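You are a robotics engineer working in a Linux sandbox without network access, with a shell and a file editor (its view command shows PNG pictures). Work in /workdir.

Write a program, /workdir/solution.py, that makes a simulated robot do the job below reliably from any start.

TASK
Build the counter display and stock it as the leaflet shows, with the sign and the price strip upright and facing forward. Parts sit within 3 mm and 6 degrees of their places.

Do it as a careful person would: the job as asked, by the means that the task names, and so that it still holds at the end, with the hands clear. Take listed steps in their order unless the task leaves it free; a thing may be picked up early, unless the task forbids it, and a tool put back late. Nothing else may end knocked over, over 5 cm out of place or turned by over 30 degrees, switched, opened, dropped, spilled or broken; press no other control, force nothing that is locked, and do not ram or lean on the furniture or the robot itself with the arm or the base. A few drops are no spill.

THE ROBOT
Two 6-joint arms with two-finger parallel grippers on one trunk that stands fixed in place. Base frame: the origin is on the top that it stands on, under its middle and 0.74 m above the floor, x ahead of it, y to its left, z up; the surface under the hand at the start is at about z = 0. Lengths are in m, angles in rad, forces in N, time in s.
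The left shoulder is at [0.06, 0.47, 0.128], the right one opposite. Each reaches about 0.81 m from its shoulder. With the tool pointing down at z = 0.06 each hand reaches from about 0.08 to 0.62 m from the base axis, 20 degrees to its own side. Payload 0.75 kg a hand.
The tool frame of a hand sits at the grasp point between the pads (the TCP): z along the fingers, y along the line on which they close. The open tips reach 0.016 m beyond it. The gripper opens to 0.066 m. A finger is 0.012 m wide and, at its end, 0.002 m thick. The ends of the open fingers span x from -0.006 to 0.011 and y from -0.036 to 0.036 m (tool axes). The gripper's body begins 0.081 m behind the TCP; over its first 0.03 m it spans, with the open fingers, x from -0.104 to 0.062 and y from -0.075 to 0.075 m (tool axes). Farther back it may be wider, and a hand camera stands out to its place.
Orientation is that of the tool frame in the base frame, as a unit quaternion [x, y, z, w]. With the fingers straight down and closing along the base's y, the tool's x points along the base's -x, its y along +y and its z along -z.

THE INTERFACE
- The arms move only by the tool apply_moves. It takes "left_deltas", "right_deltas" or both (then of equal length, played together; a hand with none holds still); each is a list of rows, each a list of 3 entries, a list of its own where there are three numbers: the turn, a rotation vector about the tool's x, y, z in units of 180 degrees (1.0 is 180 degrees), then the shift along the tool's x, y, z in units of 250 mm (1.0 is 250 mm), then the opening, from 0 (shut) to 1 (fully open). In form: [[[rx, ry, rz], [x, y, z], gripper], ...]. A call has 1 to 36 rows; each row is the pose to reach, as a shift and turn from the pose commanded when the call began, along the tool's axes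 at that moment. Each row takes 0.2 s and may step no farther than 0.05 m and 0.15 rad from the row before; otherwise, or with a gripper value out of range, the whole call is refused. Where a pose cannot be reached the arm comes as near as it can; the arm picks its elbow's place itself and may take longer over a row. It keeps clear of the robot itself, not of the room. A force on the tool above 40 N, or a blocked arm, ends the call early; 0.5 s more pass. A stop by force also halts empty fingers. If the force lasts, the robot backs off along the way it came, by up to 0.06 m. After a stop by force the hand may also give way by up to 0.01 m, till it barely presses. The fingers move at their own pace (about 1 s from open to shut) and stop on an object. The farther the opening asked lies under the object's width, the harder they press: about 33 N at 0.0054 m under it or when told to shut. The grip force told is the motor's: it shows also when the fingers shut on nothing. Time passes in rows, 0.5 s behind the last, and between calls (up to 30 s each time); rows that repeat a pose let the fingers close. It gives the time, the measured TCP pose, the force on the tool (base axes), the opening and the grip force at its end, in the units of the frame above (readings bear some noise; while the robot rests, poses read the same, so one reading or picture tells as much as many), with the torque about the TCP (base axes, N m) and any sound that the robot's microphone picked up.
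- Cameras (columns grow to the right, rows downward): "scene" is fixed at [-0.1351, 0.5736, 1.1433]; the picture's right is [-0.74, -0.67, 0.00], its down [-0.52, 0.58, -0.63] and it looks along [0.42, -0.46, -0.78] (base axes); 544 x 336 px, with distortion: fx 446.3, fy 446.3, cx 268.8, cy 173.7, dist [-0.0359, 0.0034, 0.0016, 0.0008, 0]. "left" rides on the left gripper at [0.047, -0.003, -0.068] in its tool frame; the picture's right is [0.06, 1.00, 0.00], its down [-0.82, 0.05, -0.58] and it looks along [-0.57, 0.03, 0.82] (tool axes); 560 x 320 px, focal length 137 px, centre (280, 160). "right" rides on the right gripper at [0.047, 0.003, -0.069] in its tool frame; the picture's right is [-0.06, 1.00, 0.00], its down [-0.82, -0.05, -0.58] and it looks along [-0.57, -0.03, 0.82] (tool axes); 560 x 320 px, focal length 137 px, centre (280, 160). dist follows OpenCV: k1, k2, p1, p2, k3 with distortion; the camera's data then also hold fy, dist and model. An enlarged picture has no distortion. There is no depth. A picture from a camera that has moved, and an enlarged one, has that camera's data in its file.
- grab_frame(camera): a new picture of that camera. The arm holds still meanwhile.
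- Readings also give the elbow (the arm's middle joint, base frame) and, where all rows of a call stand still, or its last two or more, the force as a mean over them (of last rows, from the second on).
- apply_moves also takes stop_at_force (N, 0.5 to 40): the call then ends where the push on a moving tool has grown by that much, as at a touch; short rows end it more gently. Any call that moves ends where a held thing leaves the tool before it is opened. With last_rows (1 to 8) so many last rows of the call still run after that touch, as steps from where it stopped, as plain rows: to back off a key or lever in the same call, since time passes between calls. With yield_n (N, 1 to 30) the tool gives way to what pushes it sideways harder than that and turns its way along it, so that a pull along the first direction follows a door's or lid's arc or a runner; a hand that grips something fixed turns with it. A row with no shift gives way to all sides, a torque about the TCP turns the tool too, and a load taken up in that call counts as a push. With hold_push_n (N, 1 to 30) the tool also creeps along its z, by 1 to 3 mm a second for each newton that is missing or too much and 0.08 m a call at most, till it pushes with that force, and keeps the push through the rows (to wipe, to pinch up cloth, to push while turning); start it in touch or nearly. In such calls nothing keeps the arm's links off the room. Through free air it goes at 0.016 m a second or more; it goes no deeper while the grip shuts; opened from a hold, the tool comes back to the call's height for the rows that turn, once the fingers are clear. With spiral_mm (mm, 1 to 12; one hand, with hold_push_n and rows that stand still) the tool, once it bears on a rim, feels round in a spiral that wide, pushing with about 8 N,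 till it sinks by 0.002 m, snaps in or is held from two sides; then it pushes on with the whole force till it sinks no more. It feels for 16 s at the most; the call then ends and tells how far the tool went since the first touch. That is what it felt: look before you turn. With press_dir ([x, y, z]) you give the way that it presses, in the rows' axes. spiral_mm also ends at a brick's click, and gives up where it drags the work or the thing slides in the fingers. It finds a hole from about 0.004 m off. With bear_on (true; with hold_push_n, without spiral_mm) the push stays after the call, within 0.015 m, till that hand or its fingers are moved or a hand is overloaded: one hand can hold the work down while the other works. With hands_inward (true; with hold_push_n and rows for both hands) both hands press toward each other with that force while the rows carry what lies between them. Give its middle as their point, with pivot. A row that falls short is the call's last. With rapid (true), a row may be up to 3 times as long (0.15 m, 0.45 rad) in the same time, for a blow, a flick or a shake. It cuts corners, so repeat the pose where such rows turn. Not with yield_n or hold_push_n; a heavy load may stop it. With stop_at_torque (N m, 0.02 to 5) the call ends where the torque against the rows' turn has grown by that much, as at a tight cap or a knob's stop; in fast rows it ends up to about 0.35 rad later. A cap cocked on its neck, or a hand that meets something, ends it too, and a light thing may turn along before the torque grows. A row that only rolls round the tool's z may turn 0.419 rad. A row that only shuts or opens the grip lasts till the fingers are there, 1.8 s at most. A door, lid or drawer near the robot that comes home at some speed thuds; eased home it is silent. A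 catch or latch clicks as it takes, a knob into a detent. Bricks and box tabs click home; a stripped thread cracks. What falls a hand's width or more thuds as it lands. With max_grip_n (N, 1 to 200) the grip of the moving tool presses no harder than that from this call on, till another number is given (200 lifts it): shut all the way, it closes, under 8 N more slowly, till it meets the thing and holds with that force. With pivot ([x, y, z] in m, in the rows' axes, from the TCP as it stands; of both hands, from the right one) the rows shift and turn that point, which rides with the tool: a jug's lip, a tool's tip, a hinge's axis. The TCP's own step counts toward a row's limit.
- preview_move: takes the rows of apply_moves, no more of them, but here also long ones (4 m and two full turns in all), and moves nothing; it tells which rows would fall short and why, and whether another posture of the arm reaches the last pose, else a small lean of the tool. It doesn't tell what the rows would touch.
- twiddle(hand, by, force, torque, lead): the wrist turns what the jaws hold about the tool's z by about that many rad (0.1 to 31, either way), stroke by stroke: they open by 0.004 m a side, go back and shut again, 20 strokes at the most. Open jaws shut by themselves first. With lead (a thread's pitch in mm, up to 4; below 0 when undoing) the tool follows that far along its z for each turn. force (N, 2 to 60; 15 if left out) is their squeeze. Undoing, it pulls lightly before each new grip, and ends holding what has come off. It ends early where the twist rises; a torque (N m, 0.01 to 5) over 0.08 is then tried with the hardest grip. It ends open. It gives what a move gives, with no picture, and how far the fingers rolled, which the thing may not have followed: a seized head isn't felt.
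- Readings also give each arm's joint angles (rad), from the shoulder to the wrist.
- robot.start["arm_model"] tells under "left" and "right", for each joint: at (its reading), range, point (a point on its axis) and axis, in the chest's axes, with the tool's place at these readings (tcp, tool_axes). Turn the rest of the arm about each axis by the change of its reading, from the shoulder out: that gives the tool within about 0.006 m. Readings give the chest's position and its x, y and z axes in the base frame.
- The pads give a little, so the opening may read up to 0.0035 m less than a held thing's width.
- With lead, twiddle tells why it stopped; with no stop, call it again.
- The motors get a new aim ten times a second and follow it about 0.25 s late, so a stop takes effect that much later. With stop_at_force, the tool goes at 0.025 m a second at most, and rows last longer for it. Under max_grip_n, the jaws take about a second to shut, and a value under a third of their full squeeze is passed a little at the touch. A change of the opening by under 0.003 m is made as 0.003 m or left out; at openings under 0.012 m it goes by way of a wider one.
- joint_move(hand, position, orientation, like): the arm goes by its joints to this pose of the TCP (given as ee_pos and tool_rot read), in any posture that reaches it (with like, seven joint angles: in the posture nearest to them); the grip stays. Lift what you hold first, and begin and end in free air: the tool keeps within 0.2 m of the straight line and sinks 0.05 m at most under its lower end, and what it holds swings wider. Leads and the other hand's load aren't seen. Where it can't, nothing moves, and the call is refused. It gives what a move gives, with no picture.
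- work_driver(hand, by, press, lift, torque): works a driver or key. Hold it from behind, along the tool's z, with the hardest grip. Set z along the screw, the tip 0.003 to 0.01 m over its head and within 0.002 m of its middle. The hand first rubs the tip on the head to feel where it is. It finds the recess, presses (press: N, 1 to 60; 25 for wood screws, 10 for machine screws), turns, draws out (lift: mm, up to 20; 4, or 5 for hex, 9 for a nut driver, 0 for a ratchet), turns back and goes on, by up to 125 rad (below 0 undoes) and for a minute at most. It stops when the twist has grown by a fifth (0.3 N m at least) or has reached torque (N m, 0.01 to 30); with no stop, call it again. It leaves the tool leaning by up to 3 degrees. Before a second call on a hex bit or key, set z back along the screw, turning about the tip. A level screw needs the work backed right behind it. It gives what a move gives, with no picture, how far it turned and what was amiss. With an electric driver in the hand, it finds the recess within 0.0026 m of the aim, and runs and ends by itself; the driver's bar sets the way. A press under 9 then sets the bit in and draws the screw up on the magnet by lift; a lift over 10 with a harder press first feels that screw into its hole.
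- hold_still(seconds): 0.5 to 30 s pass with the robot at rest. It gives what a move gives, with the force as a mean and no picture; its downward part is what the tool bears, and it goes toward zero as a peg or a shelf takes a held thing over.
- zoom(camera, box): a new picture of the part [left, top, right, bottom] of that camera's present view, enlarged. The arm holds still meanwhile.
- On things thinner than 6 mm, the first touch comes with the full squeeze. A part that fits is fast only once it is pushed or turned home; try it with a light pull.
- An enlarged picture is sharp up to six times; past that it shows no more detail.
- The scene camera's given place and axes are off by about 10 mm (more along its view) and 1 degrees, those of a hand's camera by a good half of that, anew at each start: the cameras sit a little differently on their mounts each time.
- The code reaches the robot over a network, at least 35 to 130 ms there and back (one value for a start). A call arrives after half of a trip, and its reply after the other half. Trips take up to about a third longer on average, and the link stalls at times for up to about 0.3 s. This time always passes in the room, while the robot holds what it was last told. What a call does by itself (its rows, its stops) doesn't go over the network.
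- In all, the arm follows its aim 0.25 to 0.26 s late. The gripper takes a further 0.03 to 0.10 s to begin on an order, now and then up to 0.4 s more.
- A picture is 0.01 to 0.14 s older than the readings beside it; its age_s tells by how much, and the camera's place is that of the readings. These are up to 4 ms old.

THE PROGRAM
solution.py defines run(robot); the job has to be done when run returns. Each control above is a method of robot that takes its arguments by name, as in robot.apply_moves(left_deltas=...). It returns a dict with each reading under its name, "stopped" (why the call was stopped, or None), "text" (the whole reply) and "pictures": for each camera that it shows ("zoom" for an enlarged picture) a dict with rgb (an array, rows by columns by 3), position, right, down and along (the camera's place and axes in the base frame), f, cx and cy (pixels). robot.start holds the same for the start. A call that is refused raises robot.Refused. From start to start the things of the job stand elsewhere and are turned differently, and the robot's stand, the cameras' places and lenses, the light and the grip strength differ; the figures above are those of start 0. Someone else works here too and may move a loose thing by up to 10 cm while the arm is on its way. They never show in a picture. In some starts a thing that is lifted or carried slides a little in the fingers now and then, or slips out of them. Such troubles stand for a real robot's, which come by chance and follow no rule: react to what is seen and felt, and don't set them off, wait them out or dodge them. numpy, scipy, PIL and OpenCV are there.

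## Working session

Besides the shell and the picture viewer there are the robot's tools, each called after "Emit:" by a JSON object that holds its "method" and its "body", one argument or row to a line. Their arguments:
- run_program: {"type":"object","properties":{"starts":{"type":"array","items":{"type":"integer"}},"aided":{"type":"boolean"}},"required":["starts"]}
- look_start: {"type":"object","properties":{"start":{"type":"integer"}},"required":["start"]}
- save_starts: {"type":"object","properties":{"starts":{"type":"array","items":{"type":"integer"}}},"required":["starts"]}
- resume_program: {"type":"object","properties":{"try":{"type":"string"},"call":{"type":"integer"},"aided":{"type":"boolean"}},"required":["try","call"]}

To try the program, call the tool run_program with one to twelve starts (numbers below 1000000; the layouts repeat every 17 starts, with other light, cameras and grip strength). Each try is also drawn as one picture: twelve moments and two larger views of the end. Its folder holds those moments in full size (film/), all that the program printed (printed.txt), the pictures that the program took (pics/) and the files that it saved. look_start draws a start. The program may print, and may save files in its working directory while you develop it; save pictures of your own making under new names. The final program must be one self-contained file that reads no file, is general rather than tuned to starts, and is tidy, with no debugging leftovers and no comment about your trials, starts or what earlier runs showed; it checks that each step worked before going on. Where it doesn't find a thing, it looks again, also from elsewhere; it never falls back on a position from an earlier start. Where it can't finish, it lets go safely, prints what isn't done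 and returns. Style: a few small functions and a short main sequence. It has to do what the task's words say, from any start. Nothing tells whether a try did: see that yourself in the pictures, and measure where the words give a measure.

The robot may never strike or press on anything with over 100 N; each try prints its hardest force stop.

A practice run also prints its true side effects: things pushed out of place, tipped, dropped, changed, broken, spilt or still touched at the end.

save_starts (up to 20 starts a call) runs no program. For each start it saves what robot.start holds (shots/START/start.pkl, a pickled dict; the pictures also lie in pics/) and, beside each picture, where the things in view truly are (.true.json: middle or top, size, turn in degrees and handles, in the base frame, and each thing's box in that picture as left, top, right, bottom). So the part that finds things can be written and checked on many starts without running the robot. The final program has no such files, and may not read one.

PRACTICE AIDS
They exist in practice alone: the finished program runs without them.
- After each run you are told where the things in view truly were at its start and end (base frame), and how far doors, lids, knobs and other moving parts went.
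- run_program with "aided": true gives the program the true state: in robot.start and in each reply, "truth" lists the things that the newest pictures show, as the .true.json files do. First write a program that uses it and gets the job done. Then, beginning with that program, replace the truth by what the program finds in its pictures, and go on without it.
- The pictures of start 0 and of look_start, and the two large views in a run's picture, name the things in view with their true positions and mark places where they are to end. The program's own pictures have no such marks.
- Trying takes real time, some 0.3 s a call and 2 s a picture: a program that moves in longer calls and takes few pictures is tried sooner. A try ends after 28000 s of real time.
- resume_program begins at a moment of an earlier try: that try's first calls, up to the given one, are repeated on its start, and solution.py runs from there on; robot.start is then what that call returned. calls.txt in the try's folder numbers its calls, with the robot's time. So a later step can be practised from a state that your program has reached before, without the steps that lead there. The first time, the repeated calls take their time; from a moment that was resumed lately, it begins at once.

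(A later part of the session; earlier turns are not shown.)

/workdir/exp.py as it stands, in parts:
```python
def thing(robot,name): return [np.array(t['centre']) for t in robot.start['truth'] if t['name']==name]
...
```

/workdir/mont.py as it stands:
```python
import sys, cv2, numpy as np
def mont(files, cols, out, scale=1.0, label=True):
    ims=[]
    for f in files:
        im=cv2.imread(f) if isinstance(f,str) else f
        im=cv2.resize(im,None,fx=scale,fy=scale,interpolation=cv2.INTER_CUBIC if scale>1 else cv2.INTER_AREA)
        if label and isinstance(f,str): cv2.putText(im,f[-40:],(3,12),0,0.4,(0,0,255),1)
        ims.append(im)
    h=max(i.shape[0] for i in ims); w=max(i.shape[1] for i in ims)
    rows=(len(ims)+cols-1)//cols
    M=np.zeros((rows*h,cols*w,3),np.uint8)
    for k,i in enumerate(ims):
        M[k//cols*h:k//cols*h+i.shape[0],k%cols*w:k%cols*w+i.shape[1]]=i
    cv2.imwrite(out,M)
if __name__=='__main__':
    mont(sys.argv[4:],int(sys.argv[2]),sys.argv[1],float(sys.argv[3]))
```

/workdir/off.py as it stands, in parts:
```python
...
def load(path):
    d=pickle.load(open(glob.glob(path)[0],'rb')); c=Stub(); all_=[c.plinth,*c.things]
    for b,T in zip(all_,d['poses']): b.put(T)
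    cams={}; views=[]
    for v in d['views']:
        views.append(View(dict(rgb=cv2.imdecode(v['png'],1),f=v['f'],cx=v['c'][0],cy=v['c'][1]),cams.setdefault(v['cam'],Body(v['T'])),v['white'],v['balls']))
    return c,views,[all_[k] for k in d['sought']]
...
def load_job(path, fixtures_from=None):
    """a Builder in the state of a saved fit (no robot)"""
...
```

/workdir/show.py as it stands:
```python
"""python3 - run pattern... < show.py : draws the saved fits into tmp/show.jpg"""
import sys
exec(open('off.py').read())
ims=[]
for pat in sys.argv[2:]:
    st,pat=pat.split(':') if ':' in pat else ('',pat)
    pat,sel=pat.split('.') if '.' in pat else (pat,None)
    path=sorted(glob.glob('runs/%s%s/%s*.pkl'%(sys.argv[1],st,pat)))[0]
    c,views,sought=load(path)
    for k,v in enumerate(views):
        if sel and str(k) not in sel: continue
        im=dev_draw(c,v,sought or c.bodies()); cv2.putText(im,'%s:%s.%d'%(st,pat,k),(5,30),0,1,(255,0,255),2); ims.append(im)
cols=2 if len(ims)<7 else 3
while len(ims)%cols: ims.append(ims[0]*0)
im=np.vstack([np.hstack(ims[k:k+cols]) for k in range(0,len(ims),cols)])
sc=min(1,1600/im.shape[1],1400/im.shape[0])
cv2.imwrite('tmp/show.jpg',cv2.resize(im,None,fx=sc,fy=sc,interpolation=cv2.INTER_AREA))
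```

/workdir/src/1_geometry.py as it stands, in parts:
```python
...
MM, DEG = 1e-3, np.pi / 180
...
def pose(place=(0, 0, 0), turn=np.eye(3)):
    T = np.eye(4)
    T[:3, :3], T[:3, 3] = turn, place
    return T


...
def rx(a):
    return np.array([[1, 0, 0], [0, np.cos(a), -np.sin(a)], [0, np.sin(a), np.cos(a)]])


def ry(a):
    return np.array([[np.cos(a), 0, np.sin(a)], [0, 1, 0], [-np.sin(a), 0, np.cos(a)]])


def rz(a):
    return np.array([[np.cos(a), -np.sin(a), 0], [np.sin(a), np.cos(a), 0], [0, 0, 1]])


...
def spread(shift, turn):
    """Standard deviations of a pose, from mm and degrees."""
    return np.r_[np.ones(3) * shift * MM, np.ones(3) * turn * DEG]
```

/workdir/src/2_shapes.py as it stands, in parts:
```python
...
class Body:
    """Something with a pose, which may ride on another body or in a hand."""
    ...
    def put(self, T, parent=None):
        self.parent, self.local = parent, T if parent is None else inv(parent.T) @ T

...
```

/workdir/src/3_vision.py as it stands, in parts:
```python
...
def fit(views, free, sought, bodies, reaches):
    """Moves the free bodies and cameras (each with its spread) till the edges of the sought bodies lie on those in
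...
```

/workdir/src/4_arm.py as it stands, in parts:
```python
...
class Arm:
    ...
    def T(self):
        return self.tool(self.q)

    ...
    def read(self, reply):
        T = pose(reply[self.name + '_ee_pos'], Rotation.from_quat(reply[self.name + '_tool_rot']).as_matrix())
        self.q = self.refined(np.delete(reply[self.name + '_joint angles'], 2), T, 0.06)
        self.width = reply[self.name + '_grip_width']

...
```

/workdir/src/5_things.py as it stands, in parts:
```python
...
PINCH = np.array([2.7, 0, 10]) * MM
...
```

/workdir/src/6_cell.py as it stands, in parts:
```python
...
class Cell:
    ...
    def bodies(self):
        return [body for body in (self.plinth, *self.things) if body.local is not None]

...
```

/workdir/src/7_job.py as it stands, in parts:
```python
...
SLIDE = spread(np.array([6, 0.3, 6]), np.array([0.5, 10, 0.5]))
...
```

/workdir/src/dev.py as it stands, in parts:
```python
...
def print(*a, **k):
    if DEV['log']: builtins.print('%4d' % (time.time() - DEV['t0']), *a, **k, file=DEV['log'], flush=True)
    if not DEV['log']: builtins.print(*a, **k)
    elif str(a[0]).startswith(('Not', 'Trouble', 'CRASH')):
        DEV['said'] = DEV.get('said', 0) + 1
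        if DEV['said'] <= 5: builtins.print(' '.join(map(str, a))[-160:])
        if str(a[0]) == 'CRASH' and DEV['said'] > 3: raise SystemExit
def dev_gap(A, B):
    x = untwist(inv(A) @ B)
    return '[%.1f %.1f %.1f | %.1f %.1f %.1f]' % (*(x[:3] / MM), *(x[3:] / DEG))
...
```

Emit:
{"method": "run_program", "body": {
  "starts": [10,12,13,14,15,4,9,0],
  "aided": true
}}

```text
start 10: the program ran to its end; ended at 1929 s after 932 calls; force stops 0; side effects: none; picture: runs/027_start10/film.png
truly, at the start (base frame, m): stepped side middle [0.301, 0.261, 0.076], turned 0.0 degrees; stepped side middle [0.371, 0.261, 0.076], turned 0.0 degrees; blue header sign middle [0.441, 0.265, 0.047], turned -90.0 degrees; yellow price strip middle [0.241, 0.265, 0.022], turned -90.0 degrees; white step board middle [0.07, -0.284, 0.007], turned 129.0 degrees; green step board middle [0.286, -0.331, 0.007], turned -94.0 degrees; red balm jar middle [0.364, -0.34, 0.017], turned -98.0 degrees; sealed spray middle [0.452, 0.062, 0.039], turned 11.0 degrees; orange balm jar middle [0.124, -0.015, 0.017], turned -15.0 degrees; sealed spray middle [0.515, -0.054, 0.039], turned -19.0 degrees; teal balm jar middle [0.32, -0.504, 0.017], turned -33.0 degrees; sealed spray middle [0.182, -0.05, 0.039], turned -102.0 degrees; purple balm jar middle [0.445, -0.155, 0.017], turned 60.0 degrees; sealed spray middle [0.418, -0.225, 0.039], turned -84.0 degrees; display plinth middle [0.316, -0.02, 0.01], turned -90.0 degrees; display leaflet middle [0.597, -0.347, 0.133], turned -90.0 degrees
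truly, at the end (base frame, m): stepped side middle [0.328, -0.126, 0.078], turned -90.0 degrees; stepped side middle [0.328, 0.084, 0.078], turned -90.0 degrees; blue header sign middle [0.378, -0.021, 0.153], turned -90.0 degrees; yellow price strip middle [0.253, -0.022, 0.024], turned -90.0 degrees; white step board middle [0.293, -0.021, 0.049], turned 90.0 degrees; green step board middle [0.342, -0.021, 0.089], turned -90.0 degrees; red balm jar middle [0.293, 0.055, 0.064], turned -19.0 degrees; sealed spray middle [0.342, 0.054, 0.126], turned 92.0 degrees; orange balm jar middle [0.292, 0.004, 0.064], turned -134.0 degrees; sealed spray middle [0.342, 0.005, 0.126], turned -15.0 degrees; teal balm jar middle [0.293, -0.045, 0.064], turned 168.0 degrees; sealed spray middle [0.342, -0.046, 0.126], turned 167.0 degrees; purple balm jar middle [0.293, -0.095, 0.064], turned 10.0 degrees; sealed spray middle [0.343, -0.096, 0.126], turned -114.0 degrees; spindle middle [0.436, 0.6, 0.048], turned 90.0 degrees; green crossbar middle [0.336, 0.63, 0.008], turned -86.0 degrees
Trouble: EXP laid
Trouble: the white board or the display is not where it should be

start 12: the program ran to its end; ended at 2161 s after 1059 calls; force stops 0; side effects: none; picture: runs/027_start12/film.png
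truly, at the start (base frame, m): stepped side middle [0.301, 0.261, 0.076], turned 0.0 degrees; stepped side middle [0.371, 0.261, 0.076], turned 0.0 degrees; blue header sign middle [0.441, 0.265, 0.047], turned -90.0 degrees; yellow price strip middle [0.241, 0.265, 0.022], turned -90.0 degrees; white step board middle [0.095, -0.174, 0.007], turned 77.0 degrees; green step board middle [0.306, -0.29, 0.007], turned -87.0 degrees; red balm jar middle [0.404, -0.389, 0.017], turned -2.0 degrees; sealed spray middle [0.498, 0.006, 0.039], turned -83.0 degrees; orange balm jar middle [0.191, 0.058, 0.017], turned -101.0 degrees; sealed spray middle [0.563, 0.032, 0.039], turned 151.0 degrees; teal balm jar middle [0.44, -0.46, 0.017], turned -75.0 degrees; sealed spray middle [0.441, -0.009, 0.039], turned -76.0 degrees; purple balm jar middle [0.43, -0.276, 0.017], turned -15.0 degrees; sealed spray middle [0.227, -0.405, 0.039], turned 69.0 degrees; display plinth middle [0.316, -0.02, 0.01], turned -90.0 degrees; display leaflet middle [0.585, -0.29, 0.133], turned -89.0 degrees
truly, at the end (base frame, m): stepped side middle [0.328, -0.125, 0.078], turned -90.0 degrees; stepped side middle [0.327, 0.085, 0.078], turned -90.0 degrees; blue header sign middle [0.377, -0.021, 0.153], turned -90.0 degrees; yellow price strip middle [0.252, -0.02, 0.024], turned -90.0 degrees; white step board middle [0.292, -0.019, 0.049], turned -90.0 degrees; green step board middle [0.342, -0.02, 0.089], turned -90.0 degrees; red balm jar middle [0.292, 0.056, 0.064], turned 138.0 degrees; sealed spray middle [0.341, 0.005, 0.126], turned 7.0 degrees; orange balm jar middle [0.293, 0.007, 0.064], turned -171.0 degrees; sealed spray middle [0.341, 0.054, 0.126], turned -179.0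 degrees; teal balm jar middle [0.293, -0.044, 0.064], turned 35.0 degrees; sealed spray middle [0.342, -0.045, 0.126], turned -126.0 degrees; purple balm jar middle [0.398, -0.225, 0.018], turned 6.0 degrees; sealed spray middle [0.342, -0.094, 0.126], turned -71.0 degrees; spindle middle [0.436, 0.6, 0.048], turned 90.0 degrees; green crossbar middle [0.336, 0.63, 0.008], turned -86.0 degrees
Trouble: EXP laid
Trouble: the purple jar is not where it was
Trouble: the purple jar is not where it was
Trouble: the purple jar is not where it was
Trouble: the purple jar is not where it was

start 13: the program ran to its end; ended at 1759 s after 895 calls; force stops 0; side effects: none; picture: runs/027_start13/film.png
truly, at the start (base frame, m): stepped side middle [0.301, 0.261, 0.076], turned 0.0 degrees; stepped side middle [0.371, 0.261, 0.076], turned 0.0 degrees; blue header sign middle [0.441, 0.265, 0.047], turned -90.0 degrees; yellow price strip middle [0.241, 0.265, 0.022], turned -90.0 degrees; white step board middle [0.224, -0.284, 0.007], turned -93.0 degrees; green step board middle [0.307, -0.345, 0.007], turned -91.0 degrees; red balm jar middle [0.08, -0.274, 0.017], turned -157.0 degrees; sealed spray middle [0.574, 0.037, 0.039], turned 55.0 degrees; orange balm jar middle [0.448, 0.027, 0.017], turned 4.0 degrees; sealed spray middle [0.443, -0.234, 0.039], turned -64.0 degrees; teal balm jar middle [0.435, -0.488, 0.017], turned 34.0 degrees; sealed spray middle [0.462, 0.099, 0.039], turned -90.0 degrees; purple balm jar middle [0.456, -0.173, 0.017], turned -83.0 degrees; sealed spray middle [0.4, -0.414, 0.039], turned -135.0 degrees; display plinth middle [0.316, -0.02, 0.01], turned -90.0 degrees; display leaflet middle [0.594,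 -0.339, 0.133], turned -89.0 degrees
truly, at the end (base frame, m): stepped side middle [0.327, -0.125, 0.078], turned -89.0 degrees; stepped side middle [0.326, 0.085, 0.078], turned -89.0 degrees; blue header sign middle [0.376, -0.019, 0.153], turned -90.0 degrees; yellow price strip middle [0.251, -0.02, 0.024], turned -90.0 degrees; white step board middle [0.29, -0.021, 0.049], turned 90.0 degrees; green step board middle [0.341, -0.02, 0.089], turned -89.0 degrees; red balm jar middle [0.289, 0.054, 0.064], turned 46.0 degrees; sealed spray middle [0.34, 0.054, 0.126], turned 86.0 degrees; orange balm jar middle [0.289, 0.004, 0.064], turned 168.0 degrees; sealed spray middle [0.342, -0.045, 0.126], turned -120.0 degrees; teal balm jar middle [0.29, -0.045, 0.064], turned 157.0 degrees; sealed spray middle [0.341, 0.004, 0.126], turned 43.0 degrees; purple balm jar middle [0.291, -0.096, 0.064], turned -3.0 degrees; sealed spray middle [0.342, -0.096, 0.126], turned 19.0 degrees; spindle middle [0.436, 0.6, 0.048], turned 90.0 degrees; green crossbar middle [0.336, 0.63, 0.008], turned -86.0 degrees
Trouble: EXP laid
Trouble: the purple jar is not where it was

start 14: the program ran to its end; ended at 2294 s after 1067 calls; force stops 0; side effects: none; picture: runs/027_start14/film.png
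truly, at the start (base frame, m): stepped side middle [0.351, 0.311, 0.076], turned 0.0 degrees; stepped side middle [0.421, 0.311, 0.076], turned 0.0 degrees; blue header sign middle [0.491, 0.315, 0.047], turned -90.0 degrees; yellow price strip middle [0.291, 0.315, 0.022], turned -90.0 degrees; white step board middle [0.23, -0.275, 0.007], turned -93.0 degrees; green step board middle [0.142, -0.189, 0.007], turned 89.0 degrees; red balm jar middle [0.375, -0.226, 0.017], turned -10.0 degrees; sealed spray middle [0.316, -0.168, 0.039], turned -6.0 degrees; orange balm jar middle [0.312, -0.331, 0.017], turned -121.0 degrees; sealed spray middle [0.514, 0.113, 0.039], turned -46.0 degrees; teal balm jar middle [0.383, -0.364, 0.017], turned 81.0 degrees; sealed spray middle [0.509, 0.043, 0.039], turned 106.0 degrees; purple balm jar middle [0.431, -0.15, 0.017], turned 70.0 degrees; sealed spray middle [0.455, -0.235, 0.039], turned 121.0 degrees; display plinth middle [0.366, 0.03, 0.01], turned -90.0 degrees; display leaflet middle [0.641, -0.295, 0.133], turned -89.0 degrees
truly, at the end (base frame, m): stepped side middle [0.377, -0.075, 0.078], turned -90.0 degrees; stepped side middle [0.377, 0.136, 0.078], turned -90.0 degrees; blue header sign middle [0.427, 0.03, 0.153], turned -90.0 degrees; yellow price strip middle [0.302, 0.03, 0.024], turned -90.0 degrees; white step board middle [0.342, 0.031, 0.049], turned -90.0 degrees; green step board middle [0.391, 0.031, 0.089], turned 90.0 degrees; red balm jar middle [0.342, 0.107, 0.064], turned 50.0 degrees; sealed spray middle [0.392, 0.006, 0.126], turned 85.0 degrees; orange balm jar middle [0.342, 0.057, 0.064], turned 81.0 degrees; sealed spray middle [0.392, 0.105, 0.126], turned -63.0 degrees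; teal balm jar middle [0.342, 0.006, 0.064], turned -99.0 degrees; sealed spray middle [0.391, 0.055, 0.126], turned -115.0 degrees; purple balm jar middle [0.342, -0.043, 0.064], turned 10.0 degrees; sealed spray middle [0.392, -0.044, 0.126], turned -99.0 degrees; blue coupling middle [0.361, -0.662, 0.008], turned 90.0 degrees; spindle middle [0.486, 0.65, 0.048], turned 90.0 degrees
Trouble: EXP laid
Trouble: the white board is not where it was
Trouble: the orange jar is not where it was
Trouble: the orange jar is not where it was
Trouble: the orange jar is not where it was

start 15: the program ran to its end; ended at 1843 s after 949 calls; force stops 0; side effects: none; picture: runs/027_start15/film.png
truly, at the start (base frame, m): stepped side middle [0.301, 0.261, 0.076], turned 0.0 degrees; stepped side middle [0.371, 0.261, 0.076], turned 0.0 degrees; blue header sign middle [0.441, 0.265, 0.047], turned -90.0 degrees; yellow price strip middle [0.241, 0.265, 0.022], turned -90.0 degrees; white step board middle [0.23, -0.301, 0.007], turned -94.0 degrees; green step board middle [0.316, -0.299, 0.007], turned -87.0 degrees; red balm jar middle [0.404, -0.267, 0.017], turned 18.0 degrees; sealed spray middle [0.487, 0.031, 0.039], turned -160.0 degrees; orange balm jar middle [0.416, -0.409, 0.017], turned -11.0 degrees; sealed spray middle [0.153, -0.259, 0.039], turned -73.0 degrees; teal balm jar middle [0.361, -0.478, 0.017], turned -117.0 degrees; sealed spray middle [0.389, -0.352, 0.039], turned -2.0 degrees; purple balm jar middle [0.089, -0.207, 0.017], turned 134.0 degrees; sealed spray middle [0.438, -0.118, 0.039], turned 137.0 degrees; display plinth middle [0.316, -0.02, 0.01], turned -90.0 degrees; display leaflet middle [0.587,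 -0.32, 0.133], turned -90.0 degrees
truly, at the end (base frame, m): stepped side middle [0.327, -0.124, 0.078], turned -90.0 degrees; stepped side middle [0.328, 0.086, 0.078], turned -90.0 degrees; blue header sign middle [0.377, -0.02, 0.153], turned -90.0 degrees; yellow price strip middle [0.252, -0.019, 0.024], turned -90.0 degrees; white step board middle [0.293, -0.019, 0.049], turned 90.0 degrees; green step board middle [0.343, -0.019, 0.089], turned -90.0 degrees; red balm jar middle [0.293, 0.057, 0.064], turned 158.0 degrees; sealed spray middle [0.344, 0.007, 0.126], turned -50.0 degrees; orange balm jar middle [0.293, 0.007, 0.064], turned 119.0 degrees; sealed spray middle [0.344, 0.057, 0.126], turned 51.0 degrees; teal balm jar middle [0.293, -0.043, 0.064], turned 33.0 degrees; sealed spray middle [0.343, -0.093, 0.126], turned 148.0 degrees; purple balm jar middle [0.292, -0.094, 0.064], turned -19.0 degrees; sealed spray middle [0.343, -0.043, 0.126], turned 77.0 degrees; spindle middle [0.436, 0.6, 0.048], turned 90.0 degrees; green crossbar middle [0.336, 0.63, 0.008], turned -86.0 degrees
Trouble: EXP laid
Trouble: the purple jar is not where it was
Trouble: the purple jar is not where it was

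start 4: the program ran to its end; ended at 2300 s after 1114 calls; force stops 0; side effects: none; picture: runs/027_start4/film.png
truly, at the start (base frame, m): stepped side middle [0.351, 0.211, 0.076], turned 0.0 degrees; stepped side middle [0.421, 0.211, 0.076], turned 0.0 degrees; blue header sign middle [0.491, 0.215, 0.047], turned -90.0 degrees; yellow price strip middle [0.291, 0.215, 0.022], turned -90.0 degrees; white step board middle [0.22, -0.371, 0.007], turned 118.0 degrees; green step board middle [0.35, -0.351, 0.007], turned -89.0 degrees; red balm jar middle [0.497, -0.102, 0.017], turned 94.0 degrees; sealed spray middle [0.461, -0.315, 0.039], turned -71.0 degrees; orange balm jar middle [0.561, 0.075, 0.017], turned -52.0 degrees; sealed spray middle [0.162, -0.171, 0.039], turned 55.0 degrees; teal balm jar middle [0.476, -0.538, 0.017], turned 114.0 degrees; sealed spray middle [0.465, -0.372, 0.039], turned 14.0 degrees; purple balm jar middle [0.487, -0.237, 0.017], turned 168.0 degrees; sealed spray middle [0.479, -0.428, 0.039], turned -142.0 degrees; display plinth middle [0.366, -0.07, 0.01], turned -90.0 degrees; display leaflet middle [0.631, -0.42, 0.133], turned -91.0 degrees
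truly, at the end (base frame, m): stepped side middle [0.377, -0.176, 0.078], turned -89.0 degrees; stepped side middle [0.376, 0.035, 0.078], turned -90.0 degrees; blue header sign middle [0.426, -0.07, 0.153], turned -90.0 degrees; yellow price strip middle [0.301, -0.072, 0.024], turned -90.0 degrees; white step board middle [0.341, -0.071, 0.049], turned -90.0 degrees; green step board middle [0.391, -0.071, 0.089], turned -89.0 degrees; red balm jar middle [0.34, 0.005, 0.064], turned 125.0 degrees; sealed spray middle [0.392, -0.096, 0.126], turned -122.0 degrees; orange balm jar middle [0.342, -0.046, 0.064], turned 9.0 degrees; sealed spray middle [0.391, -0.046, 0.126], turned -149.0 degrees; teal balm jar middle [0.342, -0.096, 0.064], turned -162.0 degrees; sealed spray middle [0.392, -0.146, 0.126], turned 155.0 degrees; purple balm jar middle [0.342, -0.145, 0.064], turned -14.0 degrees; sealed spray middle [0.39, 0.004, 0.126], turned 123.0 degrees; green crossbar middle [0.386, 0.58, 0.008], turned -86.0 degrees; white plunger middle [0.296, 0.67, 0.018], turned 90.0 degrees
Trouble: EXP laid
Trouble: the green board is not where it was
Trouble: the right arm was stopped: stopped in row 10 (right hand): the held thing left the tool; the commanded pose is now the measured one
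Trouble: the purple jar is not where it was
Trouble: the purple jar is not where it was

start 9: the program ran to its end; ended at 1644 s after 826 calls; force stops 0; side effects: none; picture: runs/027_start9/film.png
truly, at the start (base frame, m): stepped side middle [0.351, 0.261, 0.076], turned 0.0 degrees; stepped side middle [0.421, 0.261, 0.076], turned 0.0 degrees; blue header sign middle [0.491, 0.265, 0.047], turned -90.0 degrees; yellow price strip middle [0.291, 0.265, 0.022], turned -90.0 degrees; white step board middle [0.161, -0.248, 0.007], turned -81.0 degrees; green step board middle [0.349, -0.309, 0.007], turned -88.0 degrees; red balm jar middle [0.431, -0.349, 0.017], turned 49.0 degrees; sealed spray middle [0.235, 0.108, 0.039], turned 70.0 degrees; orange balm jar middle [0.483, -0.084, 0.017], turned -64.0 degrees; sealed spray middle [0.253, -0.195, 0.039], turned -111.0 degrees; teal balm jar middle [0.428, -0.265, 0.017], turned -175.0 degrees; sealed spray middle [0.583, -0.048, 0.039], turned 110.0 degrees; purple balm jar middle [0.495, 0.043, 0.017], turned 90.0 degrees; sealed spray middle [0.495, -0.266, 0.039], turned 52.0 degrees; display plinth middle [0.366, -0.02, 0.01], turned -90.0 degrees; display leaflet middle [0.637, -0.32, 0.133], turned -90.0 degrees
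truly, at the end (base frame, m): stepped side middle [0.377, -0.125, 0.078], turned -90.0 degrees; stepped side middle [0.377, 0.085, 0.078], turned -90.0 degrees; blue header sign middle [0.427, -0.02, 0.153], turned -90.0 degrees; yellow price strip middle [0.302, -0.02, 0.024], turned -90.0 degrees; white step board middle [0.341, -0.021, 0.049], turned -90.0 degrees; green step board middle [0.392, -0.02, 0.089], turned -90.0 degrees; red balm jar middle [0.341, 0.055, 0.064], turned -174.0 degrees; sealed spray middle [0.393, 0.055, 0.126], turned -162.0 degrees; orange balm jar middle [0.342, 0.005, 0.064], turned -128.0 degrees; sealed spray middle [0.393, -0.094, 0.126], turned 4.0 degrees; teal balm jar middle [0.342, -0.045, 0.064], turned -138.0 degrees; sealed spray middle [0.392, -0.045, 0.126], turned -172.0 degrees; purple balm jar middle [0.343, -0.095, 0.064], turned 81.0 degrees; sealed spray middle [0.392, 0.006, 0.126], turned 62.0 degrees; green crossbar middle [0.386, 0.63, 0.008], turned -86.0 degrees; spindle middle [0.486, 0.6, 0.048], turned 90.0 degrees
Trouble: the orange jar is not where it was

start 0: the program ran to its end; ended at 1747 s after 893 calls; force stops 0; side effects: none; picture: runs/027_start0/film.png
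truly, at the start (base frame, m): stepped side middle [0.351, 0.211, 0.076], turned 0.0 degrees; stepped side middle [0.421, 0.211, 0.076], turned 0.0 degrees; blue header sign middle [0.491, 0.215, 0.047], turned -90.0 degrees; yellow price strip middle [0.291, 0.215, 0.022], turned -90.0 degrees; white step board middle [0.275, -0.361, 0.007], turned -90.0 degrees; green step board middle [0.356, -0.357, 0.007], turned -86.0 degrees; sealed spray middle [0.597, -0.049, 0.039], turned 31.0 degrees; orange balm jar middle [0.089, -0.102, 0.017], turned 78.0 degrees; sealed spray middle [0.508, -0.115, 0.039], turned -76.0 degrees; teal balm jar middle [0.452, -0.467, 0.017], turned -98.0 degrees; sealed spray middle [0.461, -0.55, 0.039], turned -166.0 degrees; purple balm jar middle [0.468, -0.284, 0.017], turned -47.0 degrees; sealed spray middle [0.184, -0.191, 0.039], turned -44.0 degrees; display plinth middle [0.366, -0.07, 0.01], turned -90.0 degrees; display leaflet middle [0.647, -0.365, 0.133], turned -89.0 degrees
truly, at the end (base frame, m): stepped side middle [0.378, -0.174, 0.078], turned -90.0 degrees; stepped side middle [0.377, 0.035, 0.078], turned -90.0 degrees; blue header sign middle [0.428, -0.071, 0.153], turned -90.0 degrees; yellow price strip middle [0.302, -0.07, 0.024], turned -90.0 degrees; white step board middle [0.341, -0.07, 0.049], turned 90.0 degrees; green step board middle [0.392, -0.07, 0.089], turned -90.0 degrees; red balm jar middle [0.342, 0.005, 0.064], turned -79.0 degrees; sealed spray middle [0.393, -0.094, 0.126], turned 29.0 degrees; orange balm jar middle [0.342, -0.044, 0.064], turned -29.0 degrees; sealed spray middle [0.392, 0.005, 0.126], turned -156.0 degrees; teal balm jar middle [0.342, -0.095, 0.064], turned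 29.0 degrees; sealed spray middle [0.393, -0.144, 0.126], turned -19.0 degrees; purple balm jar middle [0.341, -0.144, 0.064], turned -70.0 degrees; sealed spray middle [0.392, -0.044, 0.126], turned 94.0 degrees; green crossbar middle [0.386, 0.58, 0.008], turned -86.0 degrees; spindle middle [0.486, 0.55, 0.048], turned 90.0 degrees
Trouble: EXP laid
Trouble: the orange jar is not where it was
```

```bash
cd /workdir; for s in 12 14 ; do echo "--- $s"; grep -E "^ *[0-9]+ (EXP|Trouble|CRASH)|truth (purple|orange).* 90 |  at (purple|orange)" runs/027_start$s/log.txt | cut -c1-150; done; grep -n "Trouble" -B14 runs/027_start10/log.txt | tail -18 | cut -c1-260; grep "left the tool" -B12 runs/027_start4/log.txt | grep -E "==|Trouble" | cut -c1-120;  grep -E "EXP|Trouble" runs/027_start9/log.txt
```

```text
--- 12
 255   at orange jar (array([-0.125,  0.078,  0.016]), 'up 1.00')
 255   at purple jar (array([ 0.114, -0.256,  0.017]), 'up 1.00')
 265 EXP lay spray 0 1.0268238409572505 [ 0.158 -0.24   0.016] [ 0.833  0.553 -0.001]
 323 EXP lay spray 1 0.8999999999999997 [ 0.185 -0.264  0.016] [ 0.375  0.927 -0.001]
 352 EXP lay purple jar 0 0.9291299884370385 [ 0.417 -0.249  0.019] [-0.495 -0.869  0.001]
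 386 EXP lay purple jar 1 0.46888870313525866 [ 0.399 -0.196  0.018] [ 0.192 -0.981  0.001]
 410 Trouble: EXP laid
 582   at orange jar (array([-0.125,  0.078,  0.016]), 'up 1.00')
 582   at purple jar (array([ 0.084, -0.214,  0.016]), 'up 1.00')
1868 Trouble: the purple jar is not where it was
1969   at purple jar (array([ 0.082, -0.207,  0.015]), 'up 1.00')
1984 Trouble: the purple jar is not where it was
2087   at purple jar (array([ 0.082, -0.207,  0.013]), 'up 1.00')
2102 Trouble: the purple jar is not where it was
2196   at purple jar (array([ 0.081, -0.208,  0.013]), 'up 1.00')
2211 Trouble: the purple jar is not where it was
2298   at purple jar (array([ 0.082, -0.207,  0.013]), 'up 1.00')
2318 Trouble: the purple jar is not where it was
2407   at purple jar (array([ 0.08 , -0.207,  0.013]), 'up 1.00')
2421 Trouble: the purple jar is not where it was
2509   at purple jar (array([ 0.083, -0.21 ,  0.014]), 'up 0.00')
--- 14
 207   at orange jar (array([-0.055, -0.362,  0.016]), 'up 1.00')
 207   at purple jar (array([ 0.065, -0.18 ,  0.017]), 'up 1.00')
 208 EXP lay spray 0 0.7585499571684368 [0.132 0.156 0.015] [ 0.497 -0.868  0.001]
 254 EXP lay spray 1 1.8179851527587505 [0.196 0.17  0.015] [-0.894 -0.448 -0.   ]
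 296 EXP lay orange jar 0 0.2807466682572264 [0.197 0.02  0.018] [ 0.474 -0.881  0.001]
 346 EXP lay orange jar 1 2.515238597825928 [ 0.184 -0.003  0.018] [-0.953  0.304 -0.001]
 392 Trouble: EXP laid
 510   at orange jar (array([-0.209, -0.028,  0.016]), 'up 1.00')
 510   at purple jar (array([ 0.065, -0.18 ,  0.017]), 'up 1.00')
 786 Trouble: the white board is not where it was
 888   at orange jar (array([-0.209, -0.027,  0.017]), 'up 1.00')
 888   at purple jar (array([ 0.065, -0.18 ,  0.017]), 'up 1.00')
1836 Trouble: the orange jar is not where it was
1928   at orange jar (array([-0.21 , -0.027,  0.015]), 'up 1.00')
1928   at purple jar (array([ 0.064, -0.18 ,  0.015]), 'up 1.00')
1945 Trouble: the orange jar is not where it was
2049   at orange jar (array([-0.21 , -0.028,  0.014]), 'up 1.00')
2049   at purple jar (array([ 0.065, -0.18 ,  0.014]), 'up 1.00')
2064 Trouble: the orange jar is not where it was
2164   at orange jar (array([-0.21 , -0.027,  0.014]), 'up 1.00')
2164   at purple jar (array([ 0.065, -0.18 ,  0.014]), 'up 1.00')
2179 Trouble: the orange jar is not where it was
2280   at orange jar (array([-0.209, -0.027,  0.016]), 'up -0.00')
2280   at purple jar (array([ 0.065, -0.18 ,  0.013]), 'up 1.00')
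174- 495 set down [1.6 -0.4 -2.1 | 0.1 -0.8 -0.0]
175: 497 Trouble: EXP laid
--
374-1028 grip 0.0113 [0.2 -0.8 -0.7 | 0.1 -0.0 0.4]
375-1031   held 0 [-1.5 0.3 3.7 | -0.9 4.7 1.3] white board 0.08 
376-1031   held 1 [-2.8 -1.2 -1.0 | -2.4 14.6 -0.1] white board 0.09 
377-1031   held 2 [4.6 0.5 1.6 | 0.2 -25.1 0.5] white board 0.10 
378-1031   held 3 [-2.4 -1.1 -1.5 | -2.3 14.8 -0.1] white board 0.08 
379-1031   held 4 [3.2 0.0 3.6 | 0.3 -26.8 0.4] white board 0.09 
380-1031   held 5 [-6.8 0.3 2.8 | -1.0 20.3 0.4] white board 0.06 
381-1031   held 6 [3.8 0.2 3.7 | 0.3 -29.6 0.2] white board 0.08 
382-1031   held 7 [5.8 -0.0 -14.7 | -0.5 -3.0 1.2] white board 0.12 
383-1031   held 8 [-8.9 -0.7 -1.7 | -1.9 0.7 0.5] white board 0.08 
384-1031   held 9 [9.9 -0.6 4.3 | 0.5 -3.1 0.2] white board 0.11 
385-1031   held 10 [-25.5 -0.2 4.7 | -0.0 7.8 0.5] white board 0.05 
386-1031   held 11 [18.9 0.4 3.0 | -0.5 1.8 0.2] white board 0.11 
387-1031       #059fit
388:1031 Trouble: the white board or the display is not where it should be
2322 == purple jar right 0.19 direct 0.19 tilt -30 [ 0.  0. 25.] None
2364 Trouble: the right arm was stopped: stopped in row 10 (right hand): the held thing left the tool; the commanded pos
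 277 EXP lay spray 0 0.9594361752262248 [ 0.393 -0.49   0.014] [0.554 0.833 0.002]
 345 EXP lay spray 1 1.9436425260476295 [ 0.103 -0.057  0.015] [-0.049  0.999  0.003]
 385 EXP lay orange jar 0 0.5294679744944581 [ 0.195 -0.469  0.017] [0.458 0.889 0.002]
 421 EXP lay orange jar 1 0.7517819337616005 [ 0.194 -0.445  0.017] [0.855 0.518 0.001]
 430 Trouble: the orange jar is not where it was
```

```bash
cd /workdir && grep -E "seek purple" runs/027_start12/log.txt | sed -n 2,40p | cut -c1-90; grep -E "seek orange" runs/027_start14/log.txt | sed -n 2,24p | cut -c1-90; sed -n 364,374p runs/027_start10/log.txt | cut -c1-200; sed -n 389,440p runs/027_start10/log.txt | grep -E "truth white|held|set down|==.*white|Trouble" | cut -c1-200; python3 - 027_start10 059 < show.py
```

```text
 560    seek purple jar 0.3 0.18 [ 0.399 -0.195  0.   ]
 562    seek purple jar 0.35 0.28 [ 0.404 -0.216  0.   ]
 563    seek purple jar 0.16 0.23 [ 0.404 -0.236  0.   ]
 565    seek purple jar 0.34 0.24 [ 0.407 -0.233  0.018]
 566    seek purple jar 0.2 0.32 [ 0.411 -0.253  0.018]
 567    seek purple jar 0.15 0.06 [ 0.407 -0.216  0.018]
 568    seek purple jar 0.15 0.17 [ 0.373 -0.236  0.018]
1966    seek purple jar 0.3 0.5 [ 0.404 -0.218 -0.   ]
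1967    seek purple jar 0.46 0.5 [ 0.404 -0.212  0.   ]
1968    seek purple jar 0.38 0.28 [ 0.407 -0.229  0.018]
2084    seek purple jar 0.3 0.41 [ 0.403 -0.211 -0.   ]
2085    seek purple jar 0.36 0.44 [ 0.404 -0.216  0.   ]
2086    seek purple jar 0.34 0.41 [ 0.407 -0.233  0.018]
2193    seek purple jar 0.3 0.42 [ 0.403 -0.212 -0.   ]
2194    seek purple jar 0.35 0.44 [ 0.4   -0.212  0.   ]
2194    seek purple jar 0.3 0.48 [ 0.407 -0.229  0.018]
2194    seek purple jar 0.24 0.24 [ 0.414 -0.248  0.018]
2295    seek purple jar 0.3 0.42 [ 0.403 -0.211 -0.   ]
2296    seek purple jar 0.37 0.42 [ 0.404 -0.212  0.   ]
2297    seek purple jar 0.37 0.3 [ 0.407 -0.229  0.018]
2404    seek purple jar 0.3 0.48 [ 0.403 -0.21  -0.   ]
2405    seek purple jar 0.4 0.48 [ 0.404 -0.212  0.   ]
2406    seek purple jar 0.4 0.36 [ 0.407 -0.229  0.018]
2506    seek purple jar 0.3 0.35 [ 0.401 -0.211 -0.   ]
2507    seek purple jar 0.38 0.31 [ 0.404 -0.212  0.   ]
2507    seek purple jar 0.18 0.16 [ 0.404 -0.232  0.   ]
2508    seek purple jar 0.34 0.34 [ 0.407 -0.229  0.018]
2508    seek purple jar 0.22 0.18 [ 0.405 -0.215  0.018]
 498    seek orange jar 0.3 0.1 [ 0.184 -0.004  0.   ]
 498    seek orange jar 0.25 0.24 [0.164 0.004 0.   ]
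 498    seek orange jar 0.09 0.09 [0.144 0.004 0.   ]
 500    seek orange jar 0.21 0.22 [ 0.156 -0.015  0.018]
 501    seek orange jar 0.13 0.29 [0.133 0.02  0.018]
 502    seek orange jar 0.1 0.12 [0.164 0.007 0.018]
 503    seek orange jar 0.1 0.08 [ 0.16  -0.001  0.018]
 883    seek orange jar 0.3 0.35 [ 0.167  0.    -0.   ]
 883    seek orange jar 0.32 0.33 [0.164 0.004 0.   ]
 884    seek orange jar 0.28 0.23 [0.172 0.019 0.018]
 884    seek orange jar 0.15 0.09 [0.164 0.001 0.018]
 884    seek orange jar 0.15 0.14 [0.16  0.006 0.018]
1924    seek orange jar 0.3 0.38 [0.167 0.001 0.   ]
1924    seek orange jar 0.26 0.34 [0.164 0.    0.   ]
1925    seek orange jar 0.21 0.2 [ 0.156 -0.015  0.018]
2045    seek orange jar 0.3 0.36 [ 0.167  0.001 -0.   ]
2045    seek orange jar 0.33 0.31 [0.164 0.    0.   ]
2046    seek orange jar 0.28 0.27 [0.17  0.02  0.018]
2046    seek orange jar 0.16 0.2 [0.16  0.006 0.018]
2161    seek orange jar 0.3 0.3 [ 0.167  0.001 -0.   ]
2161    seek orange jar 0.21 0.28 [0.164 0.    0.   ]
2162    seek orange jar 0.19 0.4 [0.149 0.008 0.018]
2276    seek orange jar 0.3 0.32 [ 0.166  0.001 -0.001]
 997 heights 0.2 0.7 [0.6 -0.4 0.4 | 0.4 0.3 0.2]
1006 left 0.84 [0.5 -0.3 0.4 | 0.2 0.1 0.2]
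1006       #055fit
1006 == white board right 2.49 direct 2.49 tilt 25 [ 0.  0. 13.] None
1024 pick look 0.7 [-1.0 -0.7 1.1 | -0.1 -0.1 0.1]
1024       #056pick
1025 pick look 0.59 [-0.1 -0.0 0.1 | -0.0 -0.0 0.0]
1026       #057pick
1027 pick look 0.57 [-0.1 0.2 0.0 | -0.0 -0.0 -0.0]
1027       #058pick
1028 grip 0.0113 [0.2 -0.8 -0.7 | 0.1 -0.0 0.4]
1038    truth white step board [0.074, -0.28, 0.104] 129.0 4 [0.09, 0.118]
```

View /workdir/tmp/show.jpg

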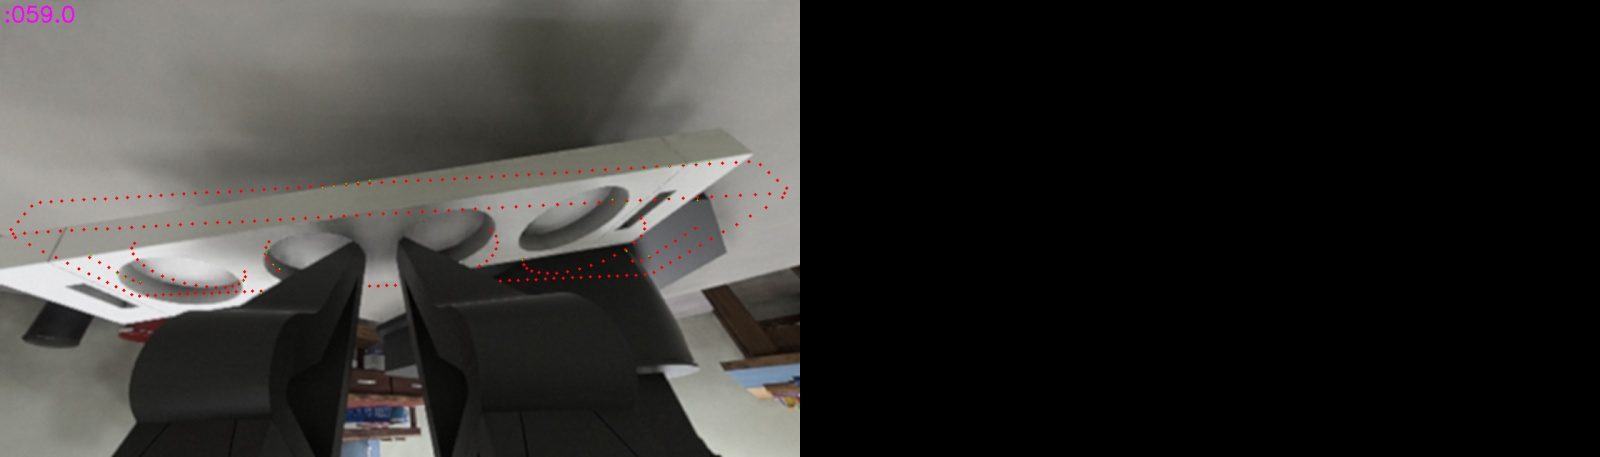

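```bash
cd /workdir && sed -n 389,520p runs/027_start10/log.txt | grep -vE "seek|truth|  at |#0|== (purple|teal|orange|red|spray)" | head -40 | cut -c1-170; cat off.py; grep -lE "board.*\[ 0.  0. 13.\]" runs/02[2-7]*/log.txt
```

```text
1093   leaflet [ 0.185 -0.326]
1124   held 0 [-1.6 -0.2 -1.3 | -1.4 2.6 0.0] white board 0.60 
1124   held 1 [-1.6 -0.2 -1.3 | -1.4 2.6 0.0] white board 0.60 
1125   held 2 [-1.6 -0.2 -1.3 | -1.4 2.6 0.0] white board 0.60 
1125   held 3 [-1.6 -0.2 -1.3 | -1.4 2.6 0.0] white board 0.60 
1125   held 4 [-1.6 -0.2 -1.3 | -1.4 2.6 0.0] white board 0.60 
1125   held 5 [-1.5 -0.0 3.5 | -0.9 22.3 0.7] white board 0.13 
1125   held 6 [-1.6 -0.2 -1.3 | -1.4 2.6 0.0] white board 0.60 
1125   held 7 [0.1 0.8 -3.1 | -0.6 2.7 0.9] white board 0.37 
1125   held 8 [-6.4 -0.1 -1.6 | -1.5 -9.6 0.2] white board 0.22 
1126   held 9 [13.6 -1.0 -2.7 | -1.4 6.1 -0.0] white board 0.13 
1126   held 10 [-26.7 0.5 3.8 | -1.1 6.5 0.5] white board 0.11 
1126   held 11 [23.8 0.1 0.5 | 0.2 4.3 0.1] white board 0.12 
1131 set down [-0.5 -0.2 1.2 | -0.5 0.2 -0.0]
1209 pick look 0.7 [1.0 -0.7 -1.7 | 1.5 0.7 0.0]
1211 pick look 0.62 [0.1 -0.1 0.0 | -0.1 0.4 0.0]
1212 pick look 0.69 [0.0 -0.1 0.2 | -0.1 0.1 0.0]
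1213 grip 0.0348 [-1.0 -0.3 0.5 | -0.1 -0.2 0.1]
1216   held 0 [-0.1 0.1 -0.5 | -0.1 -0.2 -0.1] orange jar 0.80 
1232   held 0 [0.1 -0.1 -0.0 | -0.2 -0.2 0.0] orange jar 0.68 
1236 set down [2.2 0.8 1.0 | -0.0 0.1 -0.4]
1245 == white board right 0.78 direct 0.78 tilt -5 [ 0.  0. 10.] None
1259 pick look 0.9 [-1.3 0.1 1.6 | 0.1 -0.0 0.4]
1261 pick look 0.91 [0.1 -0.4 0.3 | -0.0 -0.0 -0.0]
1263 pick look 0.89 [0.0 0.1 -0.1 | -0.0 -0.0 -0.0]
1264 grip 0.0476 [0.5 -0.1 0.2 | 0.0 -0.0 0.2]
1268   held 0 [-0.2 -0.1 0.0 | -0.1 0.1 0.2] white board 0.80 
1276   held 0 [0.1 -0.2 0.1 | 0.1 -0.2 0.1] white board 0.96 
1292   held 0 [0.1 0.3 -0.7 | 0.1 -0.0 -0.0] white board 0.88  plinth 0.64 [-0.3 0.1 0.0 | -0.0 0.0 0.0] right side 0.90  left side 0.81 
1292 heights 15.0 16.9 [-7.8 -1.3 16.0 | -0.4 0.4 -0.1]
1297 peck [0.4 1.5 2.3 | 0.0 -0.1 -0.1] [-0.0 -0.3 -2.5 | -0.0 0.3 -0.2]
1301   held 0 [-0.0 0.3 0.4 | 0.2 -0.1 0.1] white board 0.93  plinth 0.66 [0.1 0.0 -0.0 | -0.0 0.0 0.0] right side 0.98  left side 0.86 
1301 heights 0.4 0.5 [-0.7 0.1 0.4 | -0.0 0.0 0.3]
1310 left 0.95 [-0.7 -0.1 0.4 | 0.0 -0.1 0.3]
1310 == green board right 0.32 direct 0.32 tilt -5 [ 0.  0. 10.] None
1326 pick look 0.82 [-0.2 -1.0 1.0 | 0.2 0.0 -0.2]
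1328 pick look 0.82 [0.0 -0.2 0.4 | 0.1 -0.0 0.0]
1330 pick look 0.82 [-0.0 0.1 0.2 | 0.0 0.0 0.0]
1331 grip 0.0473 [0.0 -0.9 0.7 | 0.2 0.1 -0.1]
1334   held 0 [-0.1 -0.4 0.0 | -0.0 -0.0 0.1] green board 0.83 
"""offline helpers: exec(open('off.py').read())"""
import glob,json,time
from mont import mont
exec(open('solution.py').read())
class Stub:
    def __init__(s): s.plinth=Body(None,PLINTH); s.things=parts_of_display()
    bodies=Cell.bodies
def load(path):
    d=pickle.load(open(glob.glob(path)[0],'rb')); c=Stub(); all_=[c.plinth,*c.things]
    for b,T in zip(all_,d['poses']): b.put(T)
    cams={}; views=[]
    for v in d['views']:
        views.append(View(dict(rgb=cv2.imdecode(v['png'],1),f=v['f'],cx=v['c'][0],cy=v['c'][1]),cams.setdefault(v['cam'],Body(v['T'])),v['white'],v['balls']))
    return c,views,[all_[k] for k in d['sought']]
def rectify(v,F,ur,vr,res,grid=0.005):
    us=np.arange(ur[0],ur[1],res); vs=np.arange(vr[1],vr[0],-res)
    X=apply(F,np.stack(np.broadcast_arrays(us[None,:],0,vs[:,None]),-1)); uv=(v.project(X)[0]-0.5).astype(np.float32)
    im=cv2.remap(v.rgb,uv[...,0],uv[...,1],cv2.INTER_CUBIC)[...,::-1].copy(); g=im.copy()
    for u in np.arange(np.ceil(ur[0]/grid)*grid,ur[1],grid):
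        x=int(round((u-ur[0])/res)); cv2.line(g,(x,0),(x,len(vs)),(255,0,0),1); cv2.putText(im,'%d'%round(u*1000),(x+2,12),0,0.4,(0,0,255),1)
    for w in np.arange(np.ceil(vr[0]/grid)*grid,vr[1],grid):
        y=int(round((vr[1]-w)/res)); cv2.line(g,(0,y),(len(us),y),(255,0,0),1); cv2.putText(im,'%d'%round(w*1000),(2,y-2),0,0.4,(0,0,255),1)
    return cv2.addWeighted(im,0.75,g,0.25,0)
def load_survey(path):
    d=pickle.load(open(glob.glob(path)[0],'rb')); c,views,_=load(path)
    for t in c.things: t.put(None)
    c.truth=d['truth']; c.bases=d['base']
    P=[t for t in c.truth if t['name']=='display plinth'][0]
    c.W=c.plinth.T @ inv(pose((*P['centre'][:2], 0), rz((P['yaw'] + 90) * DEG)))
    return c,views
def load_job(path, fixtures_from=None):
    """a Builder in the state of a saved fit (no robot)"""
    run=path.split('/')[1]; n=int(run.split('start')[1])
    class R: pass
    r=R(); r.start=pickle.load(open('shots/%d/start.pkl'%(n%17),'rb')); job=Builder(r); job.unseen=False
    s=pickle.load(open('runs/%s/000survey.pkl'%run,'rb')); d=pickle.load(open(glob.glob(path)[0],'rb'))
    for a,e in zip(job.arms,s['errors']): a.set_errors(e)
    for b,T in zip([job.plinth,*job.things],d['poses']): b.put(T); b.found=T is not None
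    for t,done in zip(job.things,d['done']): t.done=done
    shapes={'leaflet':LEAFLET,'next':NEIGHBOURS,'leaflet end':LEAFLET,'far leaflet':LEAFLET,'pole':POLE,'left':ARM_BASE,'right':ARM_BASE,'rack':RACK}
    job.fixtures={k:Body(T,shapes[k]) for k,T in d['fixtures'].items()}
    return job
runs/024_start57/log.txt
runs/024_start71/log.txt
runs/024_start74/log.txt
runs/024_start80/log.txt
runs/025_start105/log.txt
runs/025_start108/log.txt
runs/026_start3/log.txt
runs/026_start6/log.txt
runs/027_start10/log.txt
runs/027_start12/log.txt
```

```bash
cd /workdir && cat > tmp/t1.py <<'E'
exec(open('off.py').read())
p='runs/027_start10/059fit.pkl'
job=load_job(p); _,views,_=load(p); arm=job.arms[1]; thing=job.things[2]
tool=views[0].camera.T@inv(arm.eye); T0=thing.T
for loose in (1,3,5):
  for name,nudge in [('0',np.eye(4))]+[('y%d'%a,pose(turn=ry(a*DEG))) for a in (7,-7)]+[('x%d'%a,pose(turn=rx(a*DEG))) for a in (5,-5)]+[('z%d'%a,pose(turn=rz(a*DEG))) for a in (5,-5)]:
    pinch=Body(tool@pose(PINCH)); thing.put(T0,pinch); pinch.local=pinch.local@nudge
    share,_=fit(views,{pinch:SLIDE,thing:spread(1,0.8*loose)},[thing],job.bodies(),(9,6,4,2.5,1.5,1))
    print(loose,name,round(share[thing],2),dev_gap(T0,thing.T))
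E
python3 - < tmp/t1.py; for r in 024_start57 024_start71 024_start74 024_start80 025_start105 025_start108 026_start3 026_start6 027_start12; do grep -A14 -E "board.*\[ 0.  0. 13.\]" runs/$r/log.txt | grep -E "held 0" | head -1; done
```

```text
1 0 0.08 [-1.5 0.3 3.7 | -0.9 4.7 1.3]
1 y7 0.09 [-2.8 -1.2 -1.0 | -2.4 14.6 -0.1]
1 y-7 0.1 [4.6 0.5 1.6 | 0.2 -25.1 0.5]
1 x5 0.7 [-1.3 -1.3 -0.7 | -7.6 1.3 -0.0]
1 x-5 0.06 [-2.4 1.1 3.3 | 4.8 -1.0 1.9]
1 z5 0.06 [-0.7 0.0 3.3 | 2.1 -4.4 -6.0]
1 z-5 0.22 [1.6 -0.8 -3.9 | -4.2 2.1 3.6]
3 0 0.07 [-1.3 0.2 3.8 | -0.7 4.5 1.9]
3 y7 0.11 [-4.9 -0.3 -0.1 | -3.9 16.3 -1.9]
3 y-7 0.09 [4.6 0.5 1.6 | 0.2 -25.2 0.6]
3 x5 0.69 [-1.3 -1.3 -0.7 | -7.6 1.3 -0.0]
3 x-5 0.09 [1.5 1.0 1.5 | 5.9 1.5 5.0]
3 z5 0.06 [-0.7 0.1 3.3 | 2.1 -4.4 -5.9]
3 z-5 0.34 [3.1 0.5 -4.9 | -5.9 0.8 1.8]
5 0 0.08 [-0.6 -0.2 3.3 | -0.9 4.5 2.0]
5 y7 0.15 [-8.6 0.0 1.6 | -4.8 17.8 -4.0]
5 y-7 0.1 [4.7 0.5 1.7 | 0.3 -25.3 0.6]
5 x5 0.69 [-1.3 -1.3 -0.7 | -7.6 1.3 -0.0]
5 x-5 0.09 [0.6 1.1 1.6 | 5.8 2.2 5.5]
5 z5 0.04 [0.5 0.1 2.3 | 2.2 -6.1 -5.6]
5 z-5 0.38 [3.6 0.9 -5.3 | -5.8 0.7 1.9]
 664   held 0 [0.2 0.5 -0.2 | 0.1 3.5 0.8] green board 0.77 
 696   held 0 [-1.1 -0.4 0.0 | 0.3 1.6 0.4] green board 0.46 
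 584   held 0 [0.2 -0.1 -0.3 | 0.2 0.1 0.3] white board 0.72 
 587   held 0 [0.2 0.0 0.1 | -0.1 -0.7 -0.1] white board 0.66 
 737   held 0 [-1.4 -0.1 -0.4 | 0.1 4.0 -0.1] green board 0.67 
 506   held 0 [-0.1 -0.1 -0.1 | -0.0 -0.1 0.1] white board 0.51 
 836   held 0 [-1.1 0.2 -0.0 | -0.1 1.1 0.3] green board 0.53 
 804   held 0 [-0.1 -0.1 0.0 | 0.0 -0.0 -0.1] white board 0.81 
```

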